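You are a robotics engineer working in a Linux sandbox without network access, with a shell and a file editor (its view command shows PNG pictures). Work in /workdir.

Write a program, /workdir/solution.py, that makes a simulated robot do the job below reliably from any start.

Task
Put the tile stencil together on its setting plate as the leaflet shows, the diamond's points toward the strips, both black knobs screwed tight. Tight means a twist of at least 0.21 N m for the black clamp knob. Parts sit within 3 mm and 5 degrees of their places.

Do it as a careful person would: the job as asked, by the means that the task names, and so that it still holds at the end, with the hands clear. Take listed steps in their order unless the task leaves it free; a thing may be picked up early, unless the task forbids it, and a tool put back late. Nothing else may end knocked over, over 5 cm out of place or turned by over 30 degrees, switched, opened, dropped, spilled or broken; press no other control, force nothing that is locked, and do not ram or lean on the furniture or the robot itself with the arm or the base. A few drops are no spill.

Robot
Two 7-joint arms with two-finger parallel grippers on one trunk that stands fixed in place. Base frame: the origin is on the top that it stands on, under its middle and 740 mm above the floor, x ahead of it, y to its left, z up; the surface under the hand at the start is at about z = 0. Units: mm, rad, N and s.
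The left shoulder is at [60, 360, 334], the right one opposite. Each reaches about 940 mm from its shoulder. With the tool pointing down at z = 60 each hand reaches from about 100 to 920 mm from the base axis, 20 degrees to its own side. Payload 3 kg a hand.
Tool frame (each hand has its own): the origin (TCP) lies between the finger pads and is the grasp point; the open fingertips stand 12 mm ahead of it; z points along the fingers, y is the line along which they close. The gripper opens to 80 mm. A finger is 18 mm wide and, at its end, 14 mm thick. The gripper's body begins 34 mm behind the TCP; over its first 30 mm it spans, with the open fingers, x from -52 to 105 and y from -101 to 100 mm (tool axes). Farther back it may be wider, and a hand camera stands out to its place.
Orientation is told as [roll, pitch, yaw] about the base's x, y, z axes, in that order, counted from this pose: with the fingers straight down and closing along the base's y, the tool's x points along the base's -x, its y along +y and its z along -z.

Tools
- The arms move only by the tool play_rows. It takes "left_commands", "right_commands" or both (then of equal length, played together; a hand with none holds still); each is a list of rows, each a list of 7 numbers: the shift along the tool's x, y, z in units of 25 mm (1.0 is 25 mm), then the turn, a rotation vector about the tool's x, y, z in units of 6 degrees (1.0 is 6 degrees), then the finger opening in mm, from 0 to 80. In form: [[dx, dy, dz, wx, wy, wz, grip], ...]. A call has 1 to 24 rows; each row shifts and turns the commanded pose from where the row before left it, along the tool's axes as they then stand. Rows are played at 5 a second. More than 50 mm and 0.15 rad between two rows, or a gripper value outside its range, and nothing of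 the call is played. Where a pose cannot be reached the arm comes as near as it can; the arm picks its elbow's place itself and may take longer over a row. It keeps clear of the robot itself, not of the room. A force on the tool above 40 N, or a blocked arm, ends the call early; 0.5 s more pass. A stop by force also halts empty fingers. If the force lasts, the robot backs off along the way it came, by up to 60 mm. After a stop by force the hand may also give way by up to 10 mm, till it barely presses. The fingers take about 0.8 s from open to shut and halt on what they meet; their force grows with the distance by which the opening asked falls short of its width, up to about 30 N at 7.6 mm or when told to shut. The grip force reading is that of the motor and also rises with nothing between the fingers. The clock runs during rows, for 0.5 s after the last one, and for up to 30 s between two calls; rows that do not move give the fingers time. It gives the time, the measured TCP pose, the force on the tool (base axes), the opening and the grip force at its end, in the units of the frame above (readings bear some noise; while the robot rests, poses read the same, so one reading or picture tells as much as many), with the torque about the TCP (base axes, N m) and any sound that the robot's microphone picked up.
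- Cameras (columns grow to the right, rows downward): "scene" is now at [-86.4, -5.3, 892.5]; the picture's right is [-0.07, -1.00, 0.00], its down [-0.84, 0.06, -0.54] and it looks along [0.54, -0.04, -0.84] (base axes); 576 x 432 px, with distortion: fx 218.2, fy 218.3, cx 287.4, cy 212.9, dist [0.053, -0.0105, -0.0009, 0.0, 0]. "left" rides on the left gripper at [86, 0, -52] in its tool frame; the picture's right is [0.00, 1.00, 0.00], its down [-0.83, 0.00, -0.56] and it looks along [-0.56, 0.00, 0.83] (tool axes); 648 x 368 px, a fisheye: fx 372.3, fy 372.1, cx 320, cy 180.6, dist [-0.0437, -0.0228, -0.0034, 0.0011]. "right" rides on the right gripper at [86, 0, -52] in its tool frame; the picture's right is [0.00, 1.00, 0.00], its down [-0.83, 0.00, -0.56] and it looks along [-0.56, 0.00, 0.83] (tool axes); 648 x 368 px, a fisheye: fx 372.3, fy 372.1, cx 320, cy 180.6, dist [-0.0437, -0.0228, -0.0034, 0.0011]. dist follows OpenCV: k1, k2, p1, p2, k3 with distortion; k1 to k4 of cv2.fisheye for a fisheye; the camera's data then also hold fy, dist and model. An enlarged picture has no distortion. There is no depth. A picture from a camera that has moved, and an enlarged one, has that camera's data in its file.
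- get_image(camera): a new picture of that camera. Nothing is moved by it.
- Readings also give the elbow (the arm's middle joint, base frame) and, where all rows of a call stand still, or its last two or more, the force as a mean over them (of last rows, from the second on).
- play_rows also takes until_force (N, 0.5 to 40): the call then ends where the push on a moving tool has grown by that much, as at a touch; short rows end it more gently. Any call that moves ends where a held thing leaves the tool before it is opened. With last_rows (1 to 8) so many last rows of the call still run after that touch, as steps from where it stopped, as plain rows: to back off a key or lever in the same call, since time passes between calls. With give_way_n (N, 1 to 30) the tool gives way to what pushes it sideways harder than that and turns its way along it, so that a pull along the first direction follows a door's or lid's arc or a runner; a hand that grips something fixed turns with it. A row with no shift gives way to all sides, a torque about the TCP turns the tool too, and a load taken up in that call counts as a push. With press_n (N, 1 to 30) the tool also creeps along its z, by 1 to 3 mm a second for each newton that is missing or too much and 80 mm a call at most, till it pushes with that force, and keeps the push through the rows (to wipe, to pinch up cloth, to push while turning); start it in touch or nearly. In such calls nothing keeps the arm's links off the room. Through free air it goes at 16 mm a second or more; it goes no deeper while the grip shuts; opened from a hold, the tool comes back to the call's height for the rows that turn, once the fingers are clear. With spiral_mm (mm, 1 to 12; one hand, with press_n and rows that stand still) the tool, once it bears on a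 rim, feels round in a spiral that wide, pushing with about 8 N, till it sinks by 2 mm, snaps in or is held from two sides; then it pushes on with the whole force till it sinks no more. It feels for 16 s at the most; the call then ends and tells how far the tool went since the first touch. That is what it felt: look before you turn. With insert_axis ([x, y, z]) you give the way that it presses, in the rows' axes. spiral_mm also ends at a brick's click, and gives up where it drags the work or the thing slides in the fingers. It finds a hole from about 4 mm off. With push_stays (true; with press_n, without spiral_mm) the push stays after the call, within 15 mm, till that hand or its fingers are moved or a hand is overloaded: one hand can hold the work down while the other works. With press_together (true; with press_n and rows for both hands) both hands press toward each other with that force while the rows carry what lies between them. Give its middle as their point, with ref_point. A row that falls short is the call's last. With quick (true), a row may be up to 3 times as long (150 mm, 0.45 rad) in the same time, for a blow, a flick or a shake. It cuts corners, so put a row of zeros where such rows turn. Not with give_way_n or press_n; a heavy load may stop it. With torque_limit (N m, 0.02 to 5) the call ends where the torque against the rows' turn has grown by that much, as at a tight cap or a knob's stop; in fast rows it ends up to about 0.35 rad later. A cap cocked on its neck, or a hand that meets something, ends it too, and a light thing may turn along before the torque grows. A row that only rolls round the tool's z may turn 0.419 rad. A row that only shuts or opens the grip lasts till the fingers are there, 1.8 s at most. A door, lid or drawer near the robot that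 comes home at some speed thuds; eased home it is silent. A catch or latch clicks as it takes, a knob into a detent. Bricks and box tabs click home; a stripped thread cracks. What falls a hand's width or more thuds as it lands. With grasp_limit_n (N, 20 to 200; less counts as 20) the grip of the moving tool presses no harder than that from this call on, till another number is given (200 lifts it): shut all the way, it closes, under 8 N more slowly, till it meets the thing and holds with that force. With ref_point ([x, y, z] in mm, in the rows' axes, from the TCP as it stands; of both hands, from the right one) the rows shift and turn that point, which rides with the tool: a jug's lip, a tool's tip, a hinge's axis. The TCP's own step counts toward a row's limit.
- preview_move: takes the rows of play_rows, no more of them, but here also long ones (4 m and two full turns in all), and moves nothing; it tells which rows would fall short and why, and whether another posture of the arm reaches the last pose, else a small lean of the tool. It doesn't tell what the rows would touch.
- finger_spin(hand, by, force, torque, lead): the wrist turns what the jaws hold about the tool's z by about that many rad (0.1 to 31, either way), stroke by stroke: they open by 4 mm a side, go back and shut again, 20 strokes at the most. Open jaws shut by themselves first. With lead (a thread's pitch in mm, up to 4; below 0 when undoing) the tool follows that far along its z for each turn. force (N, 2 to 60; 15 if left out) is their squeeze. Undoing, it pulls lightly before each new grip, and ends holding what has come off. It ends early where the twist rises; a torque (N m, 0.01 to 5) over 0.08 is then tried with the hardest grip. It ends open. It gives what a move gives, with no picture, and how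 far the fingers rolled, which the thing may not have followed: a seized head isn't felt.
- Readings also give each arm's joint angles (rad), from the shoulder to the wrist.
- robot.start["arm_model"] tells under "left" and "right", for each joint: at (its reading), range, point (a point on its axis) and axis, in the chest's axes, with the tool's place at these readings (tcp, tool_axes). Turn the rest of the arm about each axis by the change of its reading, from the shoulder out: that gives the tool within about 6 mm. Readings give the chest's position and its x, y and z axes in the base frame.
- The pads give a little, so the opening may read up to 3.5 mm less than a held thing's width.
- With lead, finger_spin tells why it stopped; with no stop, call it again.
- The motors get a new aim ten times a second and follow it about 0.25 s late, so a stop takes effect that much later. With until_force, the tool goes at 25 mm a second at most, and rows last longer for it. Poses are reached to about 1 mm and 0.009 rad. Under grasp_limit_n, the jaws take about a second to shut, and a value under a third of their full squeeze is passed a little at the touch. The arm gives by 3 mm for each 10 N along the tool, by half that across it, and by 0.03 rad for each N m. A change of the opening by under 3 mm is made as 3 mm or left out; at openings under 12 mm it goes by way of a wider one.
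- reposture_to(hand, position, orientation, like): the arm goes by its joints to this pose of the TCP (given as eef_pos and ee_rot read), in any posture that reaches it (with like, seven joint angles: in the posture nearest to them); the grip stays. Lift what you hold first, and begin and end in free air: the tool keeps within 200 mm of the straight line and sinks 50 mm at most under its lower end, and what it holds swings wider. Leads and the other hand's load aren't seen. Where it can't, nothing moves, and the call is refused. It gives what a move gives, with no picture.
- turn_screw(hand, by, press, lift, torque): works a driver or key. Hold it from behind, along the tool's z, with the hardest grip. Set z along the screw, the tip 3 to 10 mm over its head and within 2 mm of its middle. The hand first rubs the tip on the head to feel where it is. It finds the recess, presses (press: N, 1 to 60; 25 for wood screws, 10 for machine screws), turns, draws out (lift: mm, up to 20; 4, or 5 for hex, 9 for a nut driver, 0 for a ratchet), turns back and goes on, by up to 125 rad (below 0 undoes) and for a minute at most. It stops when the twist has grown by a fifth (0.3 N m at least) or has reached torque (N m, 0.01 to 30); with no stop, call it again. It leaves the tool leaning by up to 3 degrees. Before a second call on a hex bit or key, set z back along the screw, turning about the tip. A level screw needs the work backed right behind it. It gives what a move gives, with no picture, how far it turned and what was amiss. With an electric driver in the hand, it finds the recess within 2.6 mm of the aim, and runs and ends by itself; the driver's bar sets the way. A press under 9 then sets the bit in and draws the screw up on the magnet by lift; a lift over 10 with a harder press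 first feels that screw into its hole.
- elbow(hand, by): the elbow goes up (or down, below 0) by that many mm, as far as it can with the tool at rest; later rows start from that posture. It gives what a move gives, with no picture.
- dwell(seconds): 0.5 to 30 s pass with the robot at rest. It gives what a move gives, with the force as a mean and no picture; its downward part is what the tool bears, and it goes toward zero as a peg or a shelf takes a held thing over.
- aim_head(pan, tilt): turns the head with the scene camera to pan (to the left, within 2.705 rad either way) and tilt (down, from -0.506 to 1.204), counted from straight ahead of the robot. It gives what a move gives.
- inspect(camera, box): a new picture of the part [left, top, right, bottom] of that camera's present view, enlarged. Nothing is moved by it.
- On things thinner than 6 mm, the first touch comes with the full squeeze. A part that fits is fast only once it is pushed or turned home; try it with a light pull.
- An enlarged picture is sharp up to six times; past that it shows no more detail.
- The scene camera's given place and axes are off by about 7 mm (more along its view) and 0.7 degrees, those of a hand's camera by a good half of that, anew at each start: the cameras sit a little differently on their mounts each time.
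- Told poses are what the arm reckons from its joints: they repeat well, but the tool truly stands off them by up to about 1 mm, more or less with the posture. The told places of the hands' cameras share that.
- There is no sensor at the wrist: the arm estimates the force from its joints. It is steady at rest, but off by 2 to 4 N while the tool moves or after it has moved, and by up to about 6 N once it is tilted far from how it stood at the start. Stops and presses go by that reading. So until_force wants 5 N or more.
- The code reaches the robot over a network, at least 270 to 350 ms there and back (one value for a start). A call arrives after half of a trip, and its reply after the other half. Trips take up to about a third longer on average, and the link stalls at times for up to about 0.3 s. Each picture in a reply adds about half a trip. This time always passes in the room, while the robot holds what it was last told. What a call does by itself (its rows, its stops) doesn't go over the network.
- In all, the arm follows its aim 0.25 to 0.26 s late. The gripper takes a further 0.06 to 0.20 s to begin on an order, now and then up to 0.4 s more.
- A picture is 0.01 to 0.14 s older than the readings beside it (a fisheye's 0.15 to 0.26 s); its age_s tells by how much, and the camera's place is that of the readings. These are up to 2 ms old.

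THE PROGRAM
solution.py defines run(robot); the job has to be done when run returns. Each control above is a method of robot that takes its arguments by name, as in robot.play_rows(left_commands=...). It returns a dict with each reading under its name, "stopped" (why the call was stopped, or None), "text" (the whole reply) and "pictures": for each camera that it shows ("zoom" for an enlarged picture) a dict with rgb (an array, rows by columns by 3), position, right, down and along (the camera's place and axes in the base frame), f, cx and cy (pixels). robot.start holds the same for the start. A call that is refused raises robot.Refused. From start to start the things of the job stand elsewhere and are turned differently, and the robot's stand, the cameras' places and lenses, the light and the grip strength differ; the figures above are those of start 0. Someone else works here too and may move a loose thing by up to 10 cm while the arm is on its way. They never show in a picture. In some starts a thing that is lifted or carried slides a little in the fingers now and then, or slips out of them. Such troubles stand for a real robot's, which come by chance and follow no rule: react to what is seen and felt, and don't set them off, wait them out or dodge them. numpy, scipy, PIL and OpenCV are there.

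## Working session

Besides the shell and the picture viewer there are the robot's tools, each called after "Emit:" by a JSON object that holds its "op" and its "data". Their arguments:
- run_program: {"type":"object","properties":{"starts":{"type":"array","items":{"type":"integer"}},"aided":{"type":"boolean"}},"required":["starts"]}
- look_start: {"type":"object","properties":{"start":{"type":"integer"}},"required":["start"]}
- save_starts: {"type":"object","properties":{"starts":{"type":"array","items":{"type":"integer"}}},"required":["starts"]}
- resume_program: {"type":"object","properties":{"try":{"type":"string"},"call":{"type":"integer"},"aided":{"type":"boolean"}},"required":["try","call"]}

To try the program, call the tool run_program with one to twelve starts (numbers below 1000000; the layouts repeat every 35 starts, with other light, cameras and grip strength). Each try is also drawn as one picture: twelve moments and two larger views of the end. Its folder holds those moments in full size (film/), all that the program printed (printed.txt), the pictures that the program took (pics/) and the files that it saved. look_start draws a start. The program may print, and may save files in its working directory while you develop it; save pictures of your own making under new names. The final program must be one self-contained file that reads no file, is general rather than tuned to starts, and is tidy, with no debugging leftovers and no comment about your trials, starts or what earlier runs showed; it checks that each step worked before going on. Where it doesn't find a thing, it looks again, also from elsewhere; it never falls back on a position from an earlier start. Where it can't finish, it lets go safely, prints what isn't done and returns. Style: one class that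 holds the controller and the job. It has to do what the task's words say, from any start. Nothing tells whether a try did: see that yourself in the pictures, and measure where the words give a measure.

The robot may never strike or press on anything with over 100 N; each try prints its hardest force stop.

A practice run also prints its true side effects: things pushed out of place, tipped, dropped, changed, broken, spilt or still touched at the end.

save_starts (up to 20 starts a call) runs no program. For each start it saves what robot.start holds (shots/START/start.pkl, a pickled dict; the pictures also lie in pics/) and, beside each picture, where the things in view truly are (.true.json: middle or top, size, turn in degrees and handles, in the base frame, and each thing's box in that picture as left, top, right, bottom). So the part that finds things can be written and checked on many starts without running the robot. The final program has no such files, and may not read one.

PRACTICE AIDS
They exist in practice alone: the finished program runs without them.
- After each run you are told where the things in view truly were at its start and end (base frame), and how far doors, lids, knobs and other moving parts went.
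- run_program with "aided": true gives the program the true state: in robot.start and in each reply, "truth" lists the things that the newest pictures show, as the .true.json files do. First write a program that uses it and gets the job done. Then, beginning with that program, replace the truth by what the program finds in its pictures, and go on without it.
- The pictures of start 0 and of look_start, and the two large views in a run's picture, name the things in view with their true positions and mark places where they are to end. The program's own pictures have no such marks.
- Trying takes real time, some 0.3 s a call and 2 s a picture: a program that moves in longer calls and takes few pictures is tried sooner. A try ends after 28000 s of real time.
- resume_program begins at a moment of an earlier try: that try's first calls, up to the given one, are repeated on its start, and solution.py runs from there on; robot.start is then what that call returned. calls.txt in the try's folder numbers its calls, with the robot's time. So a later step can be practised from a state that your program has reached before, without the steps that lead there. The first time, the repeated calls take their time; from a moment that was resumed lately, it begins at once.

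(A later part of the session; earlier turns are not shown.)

```bash
cd /workdir && cat src/30_vision.py src/40_find.py
```

```text
# ---------------------------------------------------------------- pictures

def make_view(picture, camera, blockers=()):
    """A picture with the pose of its camera and the triangles that block its sight."""
    rgb = picture['rgb'].astype(np.float32)
    corner = 1.0 if picture.get('model') == 'fisheye' else 0.5
    return Record(rgb=cv2.GaussianBlur(rgb, (0, 0), 0.7), camera=camera, eye=camera[:3, 3],
                  focal=np.array([picture['f'], picture.get('fy', picture['f'])]),
                  middle=np.array([picture['cx'], picture['cy']]) - corner, size=np.array(rgb.shape[1::-1]),
                  lens=picture.get('model'), dist=picture.get('dist'), blockers=list(blockers), colours=None)


def camera_of(picture):
    axes = np.c_[picture['right'], picture['down'], picture['along']]
    return pose(picture['position'], Rotation.from_matrix(axes).as_matrix())


def stitched(pictures):
    """Joins enlarged pictures of one camera at rest, evening out their exposure."""
    focal = np.mean([p['f'] for p in pictures])
    spans = [(np.array([(0, 0), p['rgb'].shape[1::-1]]) - (p['cx'], p['cy'])) * focal / p['f'] for p in pictures]
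    low, high = np.min(spans, (0, 1)), np.max(spans, (0, 1))
    size = tuple((high - low).astype(int))
    total = np.zeros((*size[::-1], 4), np.float32)
    for picture, span in zip(pictures, spans):
        scale = focal / picture['f']
        warp = np.c_[np.eye(2) * scale, span[0] - low + (scale - 1) / 2]
        layer = np.dstack([picture['rgb'], np.ones(picture['rgb'].shape[:2])]).astype(np.float32)
        layer = cv2.warpAffine(layer, warp, size)
        shared = (layer[..., 3] > 0.99) & (total[..., 3] > 0.99)
        if shared.any():
            layer[..., :3] *= np.median((total[shared, :3] / total[shared, 3:] + 1) / (layer[shared, :3] + 1), 0)
        total += layer
    return dict(pictures[0], rgb=total[..., :3] / np.maximum(total[..., 3:], 1e-3), f=focal, cx=-low[0], cy=-low[1])


def project(view, points):
    local = (points - view.eye) @ view.camera[:3, :3]
    plane = local[..., :2] / np.maximum(local[..., 2:], 1.0)
    if view.lens == 'fisheye':
        radius = np.maximum(norm(plane, axis=-1, keepdims=True), 1e-9)
        angle = np.arctan(radius)
        plane = plane * angle * np.polyval([*view.dist[::-1], 1], np.minimum(angle, 1.2) ** 2) / radius
    elif view.lens:
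        squared = np.minimum((plane ** 2).sum(-1, keepdims=True), 4.0)
        plane = plane * np.polyval([view.dist[1], view.dist[0], 1], squared)
    return plane * view.focal + view.middle


def in_picture(view, pixels, margin=3):
    return ((pixels > margin) & (pixels < view.size - 1 - margin)).all(-1)


def sample(image, pixels):
    """Image values at a two-dimensional array of pixel places."""
    return cv2.remap(image, pixels.astype(np.float32), None, cv2.INTER_LINEAR, borderMode=cv2.BORDER_REPLICATE)


def hidden(eye, points, triangles):
    """Which of the points lie behind one of the triangles, seen from the eye."""
    rays = (points - eye).astype(np.float32)
    if not len(rays):
        return np.zeros(0, bool)
    a, b, c = (triangles - eye).astype(np.float32).transpose(1, 0, 2)
    normal = np.cross(b - a, c - a)
    front = (normal * a).sum(1) < 0
    a, b, c, normal = a[front], b[front], c[front], normal[front]
    rays *= 1 - 0.5 / norm(rays, axis=1, keepdims=True)
    hit = rays @ normal.T < (normal * a).sum(1)
    for first, second in ((a, b), (b, c), (c, a)):
        hit &= rays @ np.cross(first, second).T <= 0
    return hit.any(1)


def thinned(items, most):
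    return items[np.linspace(0, len(items) - 1, min(most, len(items))).astype(int)]


def seen_edges(view, model, place, others, most=600):
    """The indices of the model's edge samples that the view shows."""
    points = apply(place, model.edge)
    facing = np.einsum('nkd,nd->nk', model.flanks, (view.eye - points) @ place[:3, :3]) > 0
    keep = np.where(model.sharp, facing.any(1), facing[:, 0] != facing[:, 1])
    chosen = thinned(np.flatnonzero(keep & in_picture(view, project(view, points))), most)
    triangles = np.concatenate([apply(place, model.triangles), *others, *view.blockers])
    return chosen[~hidden(view.eye, points[chosen], triangles)]


def edge_matches(view, model, place, others, reach):
    """For each visible edge sample, the picture's strongest edges within reach (mm) across it."""
    chosen = seen_edges(view, model, place, others)
    if len(chosen) < 8:
        return None
    points = apply(place, model.edge[chosen])
    pixels = project(view, points)
    along = unit(project(view, points + 0.1 * model.tangent[chosen] @ place[:3, :3].T) - pixels)
    across = along[:, ::-1] * (1, -1)
    scale = view.focal[0] / norm(points - view.eye, axis=1)
    half = int(np.clip(2 * reach * np.median(scale), 8, 120))
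    line = pixels[:, None] + across[:, None] * (np.arange(-half - 2, half + 3) / 2)[None, :, None]
    profile = sum(sample(view.rgb, line + along[:, None] * shift) for shift in (-1.5, 0, 1.5)) / 3
    slope = norm(profile[:, 4:] - profile[:, :-4], axis=2)
    left, peak, right = slope[:, :-2], slope[:, 1:-1], slope[:, 2:]
    contrast = peak / (25 + profile[:, 3:-3].mean(2))
    strength = np.where((peak > left) & (peak >= right), contrast ** 2 / (contrast ** 2 + 0.15 ** 2), 0)
    strength *= np.minimum(1, 3 * peak / (peak.max(1, keepdims=True) + 1e-6))
    shift = (np.arange(1 - half, half) + (left - right) / np.minimum(2 * (left + right - 2 * peak), -1e-6)) / 2
    best = np.argsort(-strength, axis=1)[:, :4]
    return Record(view=view, local=model.edge[chosen], across=across, scale=scale,
                  target=(pixels * across).sum(1)[:, None] + np.take_along_axis(shift, best, 1),
                  strength=np.take_along_axis(strength, best, 1))


def fit(model, place, views, others, reach, sigma, prior=None):
    """Moves a model until its edges lie on those of the pictures.

    sigma tells how far it may stand off the prior pose: six spreads in base axes, or their
    covariance. The result holds the pose and the share of edges that were met.
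    """
    prior = place if prior is None else prior
    stiffness = inv(sigma if np.ndim(sigma) == 2 else np.diag(np.square(sigma)))
    result = Record(pose=place, met=0.0, count=0, information=np.zeros((6, 6)))
    for widths in (reach * np.geomspace(0.6, 0.2, 6), reach * np.geomspace(0.25, 0.03, 7)):
        matches = [m for m in (edge_matches(v, model, place, others, 2 * widths[0]) for v in views) if m]
        if not matches:
            return result
        for width in widths:
            centre = apply(place, model.centre)
            information, pull, met = np.zeros((6, 6)), np.zeros(6), []
            for m in matches:
                points = apply(place, m.local)
                spots = (project(m.view, points + 0.1 * np.eye(4, 3, -1)[:, None]) * m.across).sum(2)
                slope = (spots[1:] - spots[0]).T / 0.1
                jacobian = np.c_[slope, np.cross(points - centre, slope)]
                miss = m.target - spots[0][:, None]
                spread = np.hypot(width * m.scale, 0.6)
                weight = m.strength * np.exp(-0.5 * (miss / spread[:, None]) ** 2)
                weight /= (0.2 + weight.sum(1, keepdims=True)) * 9 * spread[:, None] ** 2
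                information += jacobian.T @ (jacobian * weight.sum(1)[:, None])
                pull += jacobian.T @ (weight * miss).sum(1)
                met.append((m.strength * np.exp(-0.5 * (miss / np.hypot(0.2 * m.scale, 0.6)[:, None]) ** 2)).max(1))
            step = np.linalg.solve(information + stiffness, pull + stiffness @ offset(place, prior, model.centre))
            place = nudged(place, step, centre)
        met = np.concatenate(met)
        result = Record(pose=place, met=met.mean(), count=len(met), information=information)
    return result


# ---------------------------------------------------------------- finding things

def ramp(values, zero, one):
    return np.clip((values - zero) / (one - zero), 0, 1)


def colours_of(view):
    """How much each pixel looks like each material, from 0 to 1."""
    if view.colours is None:
        chroma = -np.diff(np.log(view.rgb + 4), axis=2)
        light = view.rgb.mean(2)
        spots = project(view, np.mgrid[100:520:6, -500:600:6, 6:7].reshape(3, -1).T)
        column, row = spots[in_picture(view, spots)].astype(int).T
        tint = chroma[row, column]
        wood = (np.abs(tint - 0.3) < 0.13).all(1) & (np.abs(tint[:, 0] - tint[:, 1]) < 0.1)
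        cast, usual = 0, np.median(light)
        if wood.sum() > max(20, 0.1 * len(wood)):
            cast, usual = np.median(tint[wood], 0) - 0.3, np.median(light[row, column][wood])
        red, yellow = (chroma - cast).transpose(2, 0, 1)
        grey = ramp(yellow - red, 0.2, 0.11) * ramp(red, 0.22, 0.14)
        view.colours = {
            'brass': ramp(yellow, 0.41, 0.55) * ramp(red - 0.3 * yellow, 0.33, 0.26),
            'copper': ramp(yellow, 0.25, 0.36) * ramp(red - 0.3 * yellow, 0.25, 0.33),
            'board': ramp(np.hypot(red - 0.29, yellow - 0.29), 0.22, 0.13),
            'black': np.maximum(grey * ramp(light, 1.6 * usual, 1.2 * usual),
                                ramp(light, 0.55 * usual, 0.35 * usual) * ramp(yellow, 0.5, 0.35)),
            'white': ramp(yellow - red, 0.2, 0.11) * ramp(red, 0.26, 0.19) * ramp(light, usual, 1.4 * usual)}
    return view.colours


def stances(kind):
    """The ways in which a thing may lie, as rotations."""
    def ways(tilt, spins, span, step):
        return [turn(Z * np.radians(yaw)) @ turn(X * np.radians(tilt)) @ turn(Z * np.radians(spin))
                for yaw in np.arange(-span / 2, span / 2, step) for spin in spins]

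    if kind == 'ring':
        return [np.eye(3)] + ways(22, [0], 360, 45) + ways(90, [0], 180, 15)
    if kind == 'diamond':
        return ways(0, [0], 90, 10) + ways(25, range(0, 90, 15), 360, 45) + ways(90, [0], 180, 10)
    if kind == 'knob':
        return [np.eye(3), turn(X * np.pi)] + [r for tilt in (25, 58, 90, 150) for r in ways(tilt, [0], 360, 30)]
    if kind in ('board', 'leaflet'):
        return ways(0, [0], 40, 2)
    if kind == 'plate':
        return ways(0, [0], 90, 3)
    return ways(0, [0], 180, 3) + ([] if kind == 'frame' else ways(90, [0], 360, 3))


def silhouette(triangles, eye, level, corner, pixel, shape):
    """The shadow that triangles throw from the eye onto a level grid."""
    facing = np.cross(triangles[:, 1] - triangles[:, 0], triangles[:, 2] - triangles[:, 0])
    rays = triangles[((eye - triangles[:, 0]) * facing).sum(1) > 0] - eye
    spots = eye[:2] + rays[..., :2] * (level - eye[2]) / np.minimum(rays[..., 2:], -1)
    image = np.zeros(shape, np.uint8)
    for triangle in np.clip((spots - corner) / pixel * 16, -1e6, 1e6).astype(np.int32):
        cv2.fillConvexPoly(image, triangle, 1, shift=4)
    return image


def colour_match(view, model, place, others):
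    """How well the visible surface of a model has its colours, and how much of it is visible."""
    points = apply(place, model.skin)
    facing = (unit(view.eye - points) * (model.skin_normal @ place[:3, :3].T)).sum(1)
    chosen = thinned(np.flatnonzero(facing > 0), 400)
    whole = facing[chosen].sum()
    chosen = chosen[in_picture(view, project(view, points[chosen]))]
    own = apply(place, model.triangles)
    chosen = chosen[~hidden(view.eye, points[chosen], np.concatenate([own, *others, *view.blockers]))]
    total = 0.0
    for colour in set(model.skin_colour[chosen]):
        part = chosen[model.skin_colour[chosen] == colour]
        total += sample(colours_of(view)[colour], project(view, points[part])[None])[0] @ facing[part]
    return total / (facing[chosen].sum() + 1e-6), facing[chosen].sum() / whole


def measure(model, place, view, others, reach, sigma):
    """A coarse and a fine fit, scored by edges and colour."""
    result = fit(model, place, [view], others, reach, sigma)
    result = fit(model, result.pose, [view], others, reach / 2, sigma, place)
    result.colour, result.share = colour_match(view, model, result.pose, others)
    result.score = result.met * min(1.0, 1.25 * result.colour) * min(1.0, 4 * result.share)
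    return result


def new_thing(kind, place):
    return Record(kind=kind, model=MODELS[kind], pose=place, placed=False)


def centre_of(thing):
    return apply(thing.pose, thing.model.centre)


def triangles_in(things):
    return [apply(thing.pose, thing.model.triangles) for thing in things]


def propose(kind, view, known, middle, span, floors):
    """Rough poses of a kind of thing that cover patches of its colour, the best first."""
    model = MODELS[kind]
    paint = np.max([image for name, image in colours_of(view).items() if np.mean(model.skin_colour == name) > 0.15], 0)
    pixel, level = np.clip(model.radius / 45, 0.8, 4.0), floors[0] + model.centre[2]
    half = int((1.2 * model.radius + 20) / pixel)
    reach = np.broadcast_to(span, 2) + half * pixel
    corner = middle[:2] - reach
    grid = np.meshgrid(*(np.arange(low, low + 2 * size, pixel) for low, size in zip(corner, reach)))
    pixels = project(view, np.dstack([*grid, np.full_like(grid[0], level)]))
    field = (1.5 * sample(paint, pixels) - 0.5) * in_picture(view, pixels)
    cover = triangles_in(t for t in known if t.kind not in ('board', 'plate')) + view.blockers
    if cover:
        taken = silhouette(np.concatenate(cover), view.eye, level, corner, pixel, field.shape)
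        field *= 1 - cv2.dilate(taken, np.ones((3, 3)))
    patches = cv2.morphologyEx((field > 0.25).astype(np.uint8), cv2.MORPH_CLOSE, np.ones((7, 7)))
    field = np.pad(field.astype(np.float32), half)
    proposals = []
    for left, top, width, height, area in cv2.connectedComponentsWithStats(patches)[2][1:]:
        if np.hypot(width, height) * pixel < 0.8 * model.radius or area < 60:
            continue
        spot = corner + pixel * np.array([left + width / 2, top + height / 2])
        window = field[top:top + height + 2 * half, left:left + width + 2 * half]
        for rotation, floor in itertools.product(stances(kind), floors):
            centre = rotation @ model.centre
            z = floor + centre[2] - (model.corners @ rotation[2]).min()
            ratio = (view.eye[2] - z) / (view.eye[2] - level)
            place = pose(view.eye + ratio * (np.r_[spot, level] - view.eye) - centre, rotation)
            inside = silhouette(apply(place, model.triangles), view.eye, level, spot - half * pixel, pixel,
                                (2 * half + 1,) * 2)
            band = cv2.dilate(inside, np.ones((7, 7))) - inside
            template = inside / np.float32(inside.sum() + 1) - 0.6 * band / np.float32(band.sum() + 1)
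            _, best, _, at = cv2.minMaxLoc(cv2.matchTemplate(window, template.astype(np.float32), cv2.TM_CCORR))
            place[:2, 3] += ratio * (corner + pixel * (np.array([left, top]) + at) - spot)
            if best > 0.2 and (np.abs(apply(place, model.centre) - middle)[:2] < span).all():
                proposals.append((best, place))
    proposals = sorted(proposals, key=lambda p: -p[0])[:50]
    return [place for _, place in sorted(proposals, key=lambda p: -p[0] - colour_match(view, model, p[1], [])[0])]


def find(kind, view, known, middle, span, floors=(6.0,), guesses=()):
    """The best match of a kind of thing within span of a place that no known thing accounts for."""
    model, others = MODELS[kind], triangles_in(t for t in known if t.kind != 'board')
    sway = 0.01 if kind in ('board', 'leaflet', 'plate') else 0.3
    best = Record(pose=None, score=0.0)
    for rank, place in enumerate([*guesses, *propose(kind, view, known, np.array(middle, float), span, floors)[:10]]):
        result = measure(model, place, view, others, np.clip(model.radius / 18, 3, 8), (20, 20, 8, sway, sway, 0.5))
        tilt = tilt_of(result.pose)
        result.score *= 1 + 0.08 * (tilt < 0.07) + 0.1 * (tilt < 0.7) + 0.05 * (rank < len(guesses))
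        centre = apply(result.pose, model.centre)
        if result.score > best.score and all(t.kind != kind or norm(centre_of(t) - centre) > 15 for t in known):
            best = result
    return best
```

```bash
cd /workdir && cat src/50_hand.py
```

```text
# ---------------------------------------------------------------- the robot

HANDS = ('left', 'right')
CAMERA = pose((86.4, 0, -52), Rotation.from_matrix([[0, -0.827, -0.562], [1, 0, 0], [0, -0.562, 0.827]]).as_matrix())
PARKED = np.array([-2.3, -0.2, 0, 1.0, 0, 1.8, 0])
READY = np.array([0.2, -0.45, 0, 2.4, 0, 1.19, 0.2])
HAND_BODY = [((-21, 21), (-101, 101), (-110, -34)), ((-52, -21), (-17, 17), (-82, -44)),
             ((70, 92), (-15, 15), (-82, -47)), ((30, 106), (-15, 15), (-95, -60)),
             ((-46, 46), (-46, 46), (-230, -100))]
CUBE = np.array(list(itertools.product((0, 1), repeat=3)))


def finger_boxes(opening):
    boxes = []
    for side in (-1, 1):
        for half, inner, outer, zs in ((9, 0, 14, (-6, 12)), (10, 4, 21, (-15, -6)), (10.5, 10, 26, (-34, -15))):
            boxes.append(((-half, half), sorted(side * (opening / 2 + np.array([inner, outer]))), zs))
    return boxes


def hand_boxes(opening):
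    return np.array(HAND_BODY + finger_boxes(opening), float)


def box_corners(boxes):
    return (boxes[:, None, :, 0] + CUBE * (boxes[:, None, :, 1] - boxes[:, None, :, 0])).reshape(-1, 3)


def finger_triangles(tool, opening):
    faces = np.array([face for box in finger_boxes(opening) for face in block(*box)])
    return apply(tool, np.r_[faces[:, :3], faces[:, [0, 2, 3]]])


def box_distance(points, boxes):
    """From the nearest of the points to the nearest of the boxes; below zero inside."""
    middle, half = (np.float32(side).T[..., None] for side in (boxes.mean(2), np.ptp(boxes, axis=2) / 2))
    beyond = np.abs(np.ascontiguousarray(points.T, np.float32)[:, None] - middle) - half
    deepest = beyond.max(0).min()
    return deepest if deepest < 0 else np.sqrt((np.maximum(beyond, 0) ** 2).sum(0).min())


def tool_at(place, yaw=0.0, lean=0.0):
    """A tool pose that points down; a lean above zero lifts the camera's side."""
    return pose(place, turn(Z * yaw) @ turn(Y * lean) @ TOOL_DOWN)


def aimed(arm, spot, yaw, lean, distance):
    """The tool pose whose camera looks at a spot. Its yaw counts from the arm's heading."""
    heading = np.angle(complex(*(spot[:2] - arm.points[0, :2])))
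    tool = tool_at((0, 0, 0), heading + yaw * arm.axes[0, 2], lean)
    tool[:3, 3] = spot - apply(tool @ CAMERA, Z * distance)
    return tool


def backed(tool, distance):
    return tool @ pose(-Z * distance)


def stops_along(start, path, stride, swing=0.14):
    """The poses of a path from its start on, with more of them put in to keep the steps short."""
    stops = [start]
    for goal in path:
        distance, angle = apart(start, goal)
        count = int(max(1, np.ceil(distance / stride), np.ceil(angle / swing)))
        stops += [blend(start, goal, (i + 1) / count) for i in range(count)]
        start = goal
    return stops


def rows_through(stops, grip):
    steps = [inv(a) @ b for a, b in zip(stops, stops[1:])]
    return [[*(step[:3, 3] / 25).tolist(), *(turn_of(step) / np.radians(6)).tolist(), float(grip)] for step in steps]


def forward(arm, joints):
    """The tool's pose, the joints' axes and a point on each axis."""
    chain, axes, points = np.eye(4), [], []
    for axis, point, angle in zip(arm.axes, arm.points, joints - arm.zero):
        axes.append(chain[:3, :3] @ axis)
        points.append(chain[:3, :3] @ point + chain[:3, 3])
        rotation = turn(axis * angle)
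        chain = chain @ pose(point - rotation @ point, rotation)
    return chain @ arm.tool, np.array(axes), np.array(points)


def solve(arm, goal, joints):
    """Joint angles near the given ones that reach a pose with the elbow up, or None."""
    low, high = arm.limits.T + np.array([[1], [-1]]) * (0.1, 0.1, 0.1, 0.025, 0.1, 0.06, 0.12)
    for attempt in range(25):
        tool, axes, points = forward(arm, joints)
        miss = np.r_[(goal[:3, 3] - tool[:3, 3]) / 300, cv2.Rodrigues(goal[:3, :3] @ tool[:3, :3].T)[0].ravel()]
        if attempt > 1 and np.abs(miss).max() < 2e-3:
            return joints
        jacobian = np.r_[np.cross(axes, tool[:3, 3] - points).T / 300, axes.T]
        drift = -joints * (0, 0, 0.4, 0, 0, 0, 0) * (attempt < 5)
        step = drift + jacobian.T @ np.linalg.solve(jacobian @ jacobian.T + 5e-4 * np.eye(6), miss - jacobian @ drift)
        joints = np.clip(joints + step * min(1, 0.5 / (np.abs(step).max() + 1e-9)), low, high)
    return None


def posture(arm, goal):
    """Joint angles that reach a pose, found without regard to where the arm is now, or None."""
    heading = np.angle(complex(*(goal[:2, 3] - 200 * goal[:2, 2] - arm.points[0, :2])))
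    seed = np.array([heading * arm.axes[0, 2], 0.2, 0, 2.1, 0, 0.85, 0])
    tool, axes, _ = forward(arm, seed)
    change = tool[:3, :3].T @ goal[:3, :3]
    roll = np.arctan2(change[1, 0] - change[0, 1], change[0, 0] + change[1, 1]) * np.sign(axes[6] @ tool[:3, 2])
    middle = arm.limits[6].mean()
    seed[6] = (roll - middle + np.pi) % (2 * np.pi) - np.pi + middle
    return solve(arm, goal, np.clip(seed, *arm.limits.T))


# ---------------------------------------------------------------- how the parts are held and where they go

def seats(xy, z, yaws):
    return [[flat(x, y, z, yaw) for yaw in np.radians(yaws)] for x, y in xy]


TABLE = (380, 50, 0), (310, 570)   # the middle and the half-size of the part of the table that is searched
STRADDLE = 18.0                    # the fingers open this much wider than a part
ROUND = range(0, 360, 15)
FRAME_HOLDS = [((0, y, 16), (0, 0, 0), 0) for y in (-73, 73)]
STRIP_HOLDS = [((0, 0, 14), (0, 0, 7.5), 0), ((50, 0, 18.5), (0, 0, 7.5), 1.5), ((-50, 0, 18.5), (0, 0, 7.5), 1.5)]
CELL_HOLDS = [((0, 0, 17.5), (0, 0, 7.5), 0), ((0, 0, 11), (0, 0, 3), 2)]
KNOB_HOLDS = [((0, 0, 13.5), (0, 0, 6), 0), ((0, 0, 15), (0, 0, 8.5), 1), ((0, 0, 10.5), (0, 0, 7), 1.5),
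              ((0, 0, 12), (5, 0, 8), 2), ((0, 0, 12), (-5, 0, 8), 2)]
CELL_RESTS = {0: 0, 15: 1, 30: 2.5, 90: 8}

# The leaflet's steps, in order.
# width: across the pads. yaws: the turns of the hand, in degrees, in which it can be held.
# holds: a point of the part, the point between the pads that goes there, and a cost.
# rests: the tilts, in degrees, at which it may be put down, and their costs.
# seats: for each part of the kind, its equivalent poses on the plate or in the frame.
# entry: its height over the seat at the first touch. release: the greatest height at which it may be let go.
PARTS = {
    'frame': Record(width=4, yaws=(0, 180), holds=FRAME_HOLDS, rests={0: 0},
                    seats=seats([(0, 0)], PLATE_TOP, range(0, 360, 90)), entry=8, release=0),
    'brass strip': Record(width=3, yaws=(0, 180), holds=STRIP_HOLDS, rests={0: 0},
                          seats=seats([(0, STRIP_AT), (0, -STRIP_AT)], 0, (0, 180)), entry=HEIGHT, release=7),
    'copper strip': Record(width=3, yaws=(0, 180), holds=STRIP_HOLDS, rests={0: 0},
                           seats=seats([(STRIP_AT, 0), (-STRIP_AT, 0)], 0, (90, 270)), entry=HEIGHT, release=4),
    'ring': Record(width=44, yaws=ROUND, holds=CELL_HOLDS, rests=CELL_RESTS,
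                   seats=seats(itertools.product((CELL_AT, -CELL_AT), repeat=2), 0, ROUND), entry=HEIGHT, release=17),
    'diamond': Record(width=31, yaws=range(0, 360, 90), holds=CELL_HOLDS, rests=CELL_RESTS,
                      seats=seats([(0, 0)], 0, range(45, 360, 90)), entry=HEIGHT, release=17),
    'handle': Record(width=28, yaws=range(0, 360, 30), holds=[((0, 0, 35), (0, 0, 3), 0)], rests={0: 0, 15: 1, 90: 8},
                     seats=seats([(0, 0)], HEIGHT, (0, 180)), entry=STUD_TOP - HEIGHT, release=0),
    'knob': Record(width=27.5, yaws=ROUND, holds=KNOB_HOLDS, rests={0: 0, 15: 1, 90: 8, 105: 9, 180: 16},
                   seats=seats([(STUD_AT, 0), (-STUD_AT, 0)], HEIGHT + BAR, ROUND), entry=STUD_TOP - HEIGHT - BAR,
                   release=0)}


def grasps(kind):
    """The ways to hold a kind of part: the tool's pose in the part's axes, and a cost."""
    part = PARTS[kind]
    for (spot, pad, cost), yaw, lean in itertools.product(part.holds, np.radians(part.yaws), range(-165, 181, 15)):
        if abs(lean) <= 45 or len(part.rests) > 1:
            cost += min(abs(lean), 45) / 30 + (abs(np.cos(yaw)) if kind == 'handle' else 0)
            yield tool_at(spot, yaw, np.radians(lean)) @ pose(-np.array(pad)), cost


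def lookouts(thing, tool):
    """Poses from which a hand sees the part that it holds at this pose. A strip has to be seen from its side."""
    if 'strip' not in thing.kind:
        return [backed(tool, 75)]
    centre = apply(inv(tool), centre_of(thing))
    return [tool @ pose(centre - (-35, side, 125)) for side in (55, -55)]


def canonical(kind, place):
    """Of the poses that look alike, the one that is nearest to upright and has a level y axis."""
    if kind in ('ring', 'diamond') and place[2, 2] < 0:
        place = place @ pose(Z * HEIGHT, turn(X * np.pi))
    if kind in ('ring', 'knob'):
        place = place @ flat(0, 0, 0, np.arctan2(place[2, 1], place[2, 0]))
    return place
```

```bash
cd /workdir && cat src/60_ctrl.py
```

```text
class Setback(Exception):
    """A step went wrong in a way that a fresh look and another try may mend."""


class StencilJob:
    """Controls the arms and cameras, and does the job."""

    def __init__(self, robot):
        self.robot = robot
        self.state = robot.start
        self.arms = {}
        for hand in HANDS:
            model, chest = robot.start['arm_model'][hand], np.array(robot.start['chest position'])
            self.arms[hand] = Record(
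                axes=unit(np.array(model['axis'])), points=model['point'] + chest, zero=np.array(model['at']),
                limits=np.array(model['range']), tool=pose(model['tcp'] + chest, np.array(model['tool_axes']).T),
                at=self.told_pose(hand), grip=80.0, parked=False, mount=np.eye(4), load=None, hold=None)
        self.things = []
        self.scene_fix = np.eye(4)

    # ------------------------------------------------------------ the world as it is known

    def thing(self, kind):
        return next((t for t in self.things if t.kind == kind), None)

    def resting(self, *apart_from):
        """The things that are in no hand."""
        excluded = [*apart_from, *(arm.load for arm in self.arms.values())]
        return [t for t in self.things if not any(t is other for other in excluded)]

    def over_ground(self, points):
        """The heights of points over the board, or over the table beside it."""
        board = self.thing('board')
        if board is None:
            return points[..., 2]
        inside = (np.abs(apply(inv(board.pose), points)[..., :2]) < board.model.corners.max(0)[:2]).all(-1)
        return points[..., 2] - BOARD_TOP * inside

    def gaps(self, tool, opening, things, run_up=0.0):
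        """How far the hand stays from the ground and from things, when it comes along its own axis."""
        boxes = hand_boxes(opening)
        boxes[:, 2, 0] -= run_up
        corners = apply(tool, box_corners(boxes))
        low, high = corners.min(0) - 16, corners.max(0) + 16
        clouds = [np.full((1, 3), 1e4)]
        for thing in things:
            centre = centre_of(thing)
            if norm(centre - np.clip(centre, low, high)) < thing.model.radius:
                cloud = thing.model.edge if thing.kind == 'board' else thing.model.cloud
                cloud = cloud[cloud @ thing.pose[2, :3] > low[2] - thing.pose[2, 3]]
                clouds.append(apply(inv(tool) @ thing.pose, cloud))
        return min(16.0, self.over_ground(corners).min()), min(16.0, box_distance(np.concatenate(clouds), boxes))

    def load_gap(self, model, place, things):
        """How far a part at this pose stays from things other than the board."""
        centre = apply(place, model.centre)
        clouds = [apply(t.pose, t.model.cloud) for t in things
                  if t.kind != 'board' and norm(centre_of(t) - centre) < t.model.radius + model.radius + 50]
        if not clouds:
            return 50.0
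        points = apply(place, thinned(model.cloud, 200))
        return min(50.0, cKDTree(np.concatenate(clouds), balanced_tree=False).query(points, distance_upper_bound=50)[0].min())

    def trunk_gap(self, tool):
        """How much room the hand has toward the arms' bases and the head's pole."""
        heights = np.arange(0, 400, 10.0)
        posts = [(*arm.points[0, :2], 85) for arm in self.arms.values()] + [(0, 0, 25)]
        return min(box_distance(apply(inv(tool), np.outer(heights, Z) + (x, y, 0)), hand_boxes(40)) - radius
                   for x, y, radius in posts)

    # ------------------------------------------------------------ moving

    def told_pose(self, hand):
        rotation = Rotation.from_euler('xyz', self.state[hand + '_ee_rot']).as_matrix()
        return pose(self.state[hand + '_eef_pos'], rotation @ TOOL_DOWN)

    def joints(self, hand):
        return np.array(self.state[hand + '_joint angles'])

    def play(self, hand, path, stride=40.0, rest=0, **options):
        """Moves the tool through the poses of a path; tells whether it got to the end."""
        arm = self.arms[hand]
        stops = stops_along(arm.at, path, stride)
        stops += stops[-1:] * rest
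        for first in range(0, len(stops) - 1, 24):
            batch = stops[first:first + 25]
            self.state = self.robot.play_rows(**{hand + '_commands': rows_through(batch, arm.grip)}, **options)
            distance, angle = apart(self.told_pose(hand), batch[-1])
            if self.state['stopped'] or distance > 6 or angle > 0.06:
                arm.at = self.told_pose(hand)
                return False
            arm.at = batch[-1]
        return True

    def move(self, hand, path, **options):
        if not self.play(hand, path, **options):
            raise Setback(f"the {hand} arm did not get through: {self.state['stopped']}")

    def feel(self, hand, goal, force=8.0):
        """Moves slowly and stops at a touch; returns how far short of the goal the tool is then."""
        arrived = self.play(hand, [goal], stride=4.0, until_force=force)
        return 0.0 if arrived else apart(self.arms[hand].at, goal)[0]

    def set_grip(self, hand, opening):
        self.arms[hand].grip = opening
        self.play(hand, [], rest=3)
        return self.state[hand + '_opening']

    def in_reach(self, hand, path):
        stops = [self.arms[hand].at, *thinned(np.array(path[:-3] or path[:1]), 20), *path[-3:]]
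        reply = self.robot.preview_move(**{hand + '_commands': rows_through(stops, self.arms[hand].grip)})
        return not any('short' in key for key in reply)

    def reposture(self, hand, joints, goal=None):
        goal = forward(self.arms[hand], joints)[0] if goal is None else goal
        angles = Rotation.from_matrix(goal[:3, :3] @ TOOL_DOWN).as_euler('xyz')
        try:
            self.state = self.robot.reposture_to(hand=hand, position=goal[:3, 3].tolist(),
                                                 orientation=angles.tolist(), like=joints.tolist())
        except self.robot.Refused:
            return False
        self.arms[hand].at = self.told_pose(hand)
        return not self.state['stopped']

    def route(self, hand, goal):
        """A path to the goal that takes the hand and its load over everything, or None."""
        arm, things = self.arms[hand], self.resting()

        def is_free(tool):
            if min(self.gaps(tool, arm.grip, things)) < 14:
                return False
            return not arm.load or self.load_gap(arm.load.model, tool @ arm.hold, things) > 12

        for height in (0, 70, 90, 110, 140, 180, 240, 320):
            ends = [raised(tool, max(0, height - tool[2, 3])) for tool in (arm.at, goal)]
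            if not all(map(is_free, ends)):
                continue
            first, last = solve(arm, ends[0], self.joints(hand)), posture(arm, ends[1])
            if first is None or last is None:
                continue
            arc = [forward(arm, joints)[0] for joints in np.linspace(first, last, 25)]
            count = int(np.ceil(sum(np.max(np.divide(apart(a, b), (36, 0.125))) for a, b in zip(arc, arc[1:]))))
            path = [forward(arm, joints)[0] for joints in np.linspace(first, last, count + 1)[1:-1]]
            levels = np.linspace(ends[0][2, 3], ends[1][2, 3], count + 1)[1:-1]
            path = [raised(tool, level - tool[2, 3]) for tool, level in zip(path, levels)]
            if all(is_free(tool) and self.trunk_gap(tool) > 0 for tool in path):
                return ends[:int(height > arm.at[2, 3])] + path + ends[1:1 + int(height > goal[2, 3])] + [goal]
        return None

    def travel(self, hand, goal, onward=()):
        """Takes the tool to a goal from which it can go onward; tells whether there was a way."""
        self.wake(hand)
        path = self.route(hand, goal)
        if path is None or not self.in_reach(hand, path + list(onward)):
            return False
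        self.move(hand, path, rest=2)
        if abs(self.joints(hand)[2]) > 0.4:
            self.state = self.robot.elbow(hand=hand, by=200)
        return True

    def park(self, hand):
        """Swings an arm out of the way and out of the scene camera's sight."""
        arm = self.arms[hand]
        if arm.parked:
            return
        self.move(hand, self.route(hand, forward(arm, READY)[0]) or [raised(arm.at, max(0, 330 - arm.at[2, 3]))])
        arm.parked = self.reposture(hand, PARKED)

    def wake(self, hand):
        """Makes this the arm that works, with the other one parked."""
        for other in HANDS:
            if other != hand and not self.arms[other].load:
                self.park(other)
        if self.arms[hand].parked:
            if not self.reposture(hand, READY):
                raise Setback(f'the {hand} arm found no way to the table')
            self.arms[hand].parked = False

    # ------------------------------------------------------------ looking

    def look(self, hand):
        """A view from a hand's camera. Its told place is steadier than the tool's own reading."""
        arm = self.arms[hand]
        picture = self.robot.get_image(camera=hand)['pictures'][hand]
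        told = camera_of(picture)
        tool = told @ inv(CAMERA)
        view = make_view(picture, told @ arm.mount, [finger_triangles(tool, self.state[hand + '_opening'])])
        view.tool = tool
        arm.at = blend(arm.at, tool, 0.7)
        return view

    def settled(self, kind, place, eye, limit):
        """Slides a pose along the line of sight, by limit at most, until it rests on the ground."""
        ray = eye - apply(place, MODELS[kind].centre)
        shifts = np.outer(np.arange(-limit, limit, 0.25), ray / ray[2])
        heights = self.over_ground(apply(place, thinned(MODELS[kind].edge, 300)) + shifts[:, None])
        first = np.argmax(np.quantile(heights, 0.02, axis=1) > -0.1)
        return canonical(kind, pose(shifts[first] * (first > 0)) @ place)

    def scene_views(self):
        """The scene camera's whole picture, and a finer one of the table in front of the robot."""
        for hand in HANDS:
            self.park(hand)
        self.state = self.robot.aim_head(pan=0.03, tilt=1.08)
        picture = self.robot.get_image(camera='scene')['pictures']['scene']
        whole = make_view(picture, self.scene_fix @ camera_of(picture))
        tiles = []
        for y in (430, 60, -310):
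            spots = project(whole, np.array([(x, y + dy, 0) for x in (70, 690) for dy in (-170, 170)]))
            box = np.clip([spots.min(0), spots.max(0)], 0, whole.size).round().astype(int).ravel().tolist()
            tiles.append(self.robot.inspect(camera='scene', box=box)['pictures']['zoom'])
        return whole, make_view(stitched(tiles), whole.camera)

    def find_bench(self):
        """Finds the board, the plate and the leaflet, and sets the cameras right by them."""
        for attempt in range(3):
            whole, fine = self.scene_views()
            board = find('board', fine, [], *TABLE, floors=(0.0,))
            plate = find('plate', fine, [], *TABLE, floors=(BOARD_TOP,))
            if min(board.score, plate.score) > 0.4:
                break
        else:
            raise Setback('the board and the setting plate were not found')
        seen = fit(MODELS['board'], board.pose, [fine], [], 3, (10, 10, 15, 0.03, 0.03, 0.05)).pose
        levelled = flat(*seen[:2, 3], 0, yaw_of(seen)) @ inv(seen)
        self.things = [new_thing('board', levelled @ seen)]
        self.things.append(new_thing('plate', self.settled('plate', levelled @ plate.pose, fine.eye, 30)))
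        leaflet = find('leaflet', whole, [], (620, 50, 0), (200, 500), floors=(0.0,))
        if leaflet.score > 0.4:
            self.things.append(new_thing('leaflet', levelled @ leaflet.pose))
        rough = self.thing('plate').pose
        for hand in HANDS:
            self.calibrate(hand)
        exact = self.thing('plate').pose
        shift = flat(*exact[:2, 3], 0, yaw_of(exact)) @ inv(flat(*rough[:2, 3], 0, yaw_of(rough)))
        for thing in self.resting(self.thing('plate')):
            thing.pose = shift @ thing.pose
        self.scene_fix = shift @ levelled
        fine.camera = self.scene_fix @ fine.camera
        fine.eye = fine.camera[:3, 3]
        return fine

    def calibrate(self, hand):
        """Finds how a hand's camera sits on its mount, from several views of the plate."""
        arm, plate = self.arms[hand], self.thing('plate')
        sights = []
        for yaw, lean, distance in ((0, -0.3, 290), (1.0, -0.3, 290), (1.0, 0, 220), (0, 0.1, 190), (-0.6, -0.5, 260),
                                    (-1.4, 0, 220), (-1.4, -0.3, 290), (-2.3, -0.3, 260), (0.5, -0.5, 260)):
            if len(sights) < 7 and self.travel(hand, aimed(arm, centre_of(plate), yaw, lean, distance)):
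                view = self.look(hand)
                found = find('plate', view, [], centre_of(plate), 130, floors=(BOARD_TOP,))
                if found.score > 0.4:
                    seen = fit(plate.model, found.pose, [view], [], 1.5, (8, 8, 8, 0.03, 0.03, 0.03)).pose
                    quarters = np.round((yaw_of(plate.pose) - yaw_of(seen)) / (np.pi / 2))
                    sights.append((view.camera, inv(view.camera) @ seen @ flat(0, 0, 0, quarters * np.pi / 2)))
        if len(sights) < 4:
            raise Setback(f'the {hand} camera did not see the setting plate')

        def misses(unknowns):
            mount, place = pose(unknowns[:3], turn(unknowns[3:6])), flat(*unknowns[6:8], BOARD_TOP, unknowns[8])
            return np.concatenate([offset(place, camera @ mount @ seen, Z * 6) * (1, 1, 1, 80, 80, 120)
                                   for camera, seen in sights] + [unknowns[:3] / 20])

        start = np.r_[np.zeros(6), plate.pose[:2, 3], yaw_of(plate.pose)]
        best = least_squares(misses, start, loss='soft_l1', f_scale=0.5, x_scale='jac').x
        arm.mount = pose(best[:3], turn(best[3:6]))
        plate.pose = flat(*best[6:8], BOARD_TOP, best[8])

    def shift_assembly(self, base, place):
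        """Gives the plate or the frame a new pose, and moves the parts that it holds along with it."""
        change = place @ inv(base.pose)
        for thing in self.things:
            if thing is base or thing.placed:
                thing.pose = change @ thing.pose

    def refind_plate(self, view):
        """Looks whether the plate has been moved."""
        plate = self.thing('plate')
        found = find('plate', view, [], centre_of(plate), 150, (BOARD_TOP,))
        if found.score > 0.3:
            seen = self.settled('plate', found.pose, view.eye, 30)
            yaw = yaw_of(plate.pose) + (yaw_of(seen) - yaw_of(plate.pose) + np.pi / 4) % (np.pi / 2) - np.pi / 4
            place = flat(*seen[:2, 3], BOARD_TOP, yaw)
            if max(np.divide(apart(plate.pose, place), (5, 0.04))) > 1:
                self.shift_assembly(plate, place)

    def take_stock(self, view):
        """Finds all loose parts afresh in a view of the whole table."""
        self.things = [t for t in self.things if t.placed or t.kind not in PARTS]
        for kind in sorted(PARTS, key=lambda kind: -MODELS[kind].radius):
            for _ in range(len(PARTS[kind].seats) - sum(t.kind == kind for t in self.things)):
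                found = find(kind, view, self.things, *TABLE)
                if found.score < 0.4:
                    break
                self.things.append(new_thing(kind, self.settled(kind, found.pose, view.eye, 30)))

    def observe(self, thing, view, span):
        """Measures a loose part from close by; tells whether it was seen."""
        found = find(thing.kind, view, self.resting(thing), centre_of(thing), span, (6.0, 30.0), [thing.pose])
        if found.score > 0.45:
            thing.pose = self.settled(thing.kind, found.pose, view.eye, 2.5)
        return found.score > 0.45

    def gaze(self, spot):
        """A wide view of a place from one of the hands' cameras, or None."""
        for hand in sorted(HANDS, key=lambda hand: norm(self.arms[hand].points[0, :2] - spot[:2])):
            for yaw, lean in itertools.product((0, 1.0, -1.0), (0, -0.3)):
                if self.travel(hand, aimed(self.arms[hand], spot, yaw, lean, 260)):
                    return self.look(hand)
        return None

    def search(self, kind, with_scene):
        """Looks for a missing part with the scene camera, then with the hands from place to place."""
        if with_scene:
            view = self.scene_views()[1]
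            self.refind_plate(view)
            self.take_stock(view)
        spots = [(x, y, 0) for x in (350, 170, 530) for y in (50, 270, -170, 490, -390)]
        for spot in [centre_of(self.thing('plate')), *np.array(spots)]:
            view = None if self.loose(kind) else self.gaze(spot)
            found = view and find(kind, view, self.things, spot, 160, (6.0, 30.0))
            if found and found.score > 0.45:
                self.things.append(new_thing(kind, self.settled(kind, found.pose, view.eye, 5)))
```

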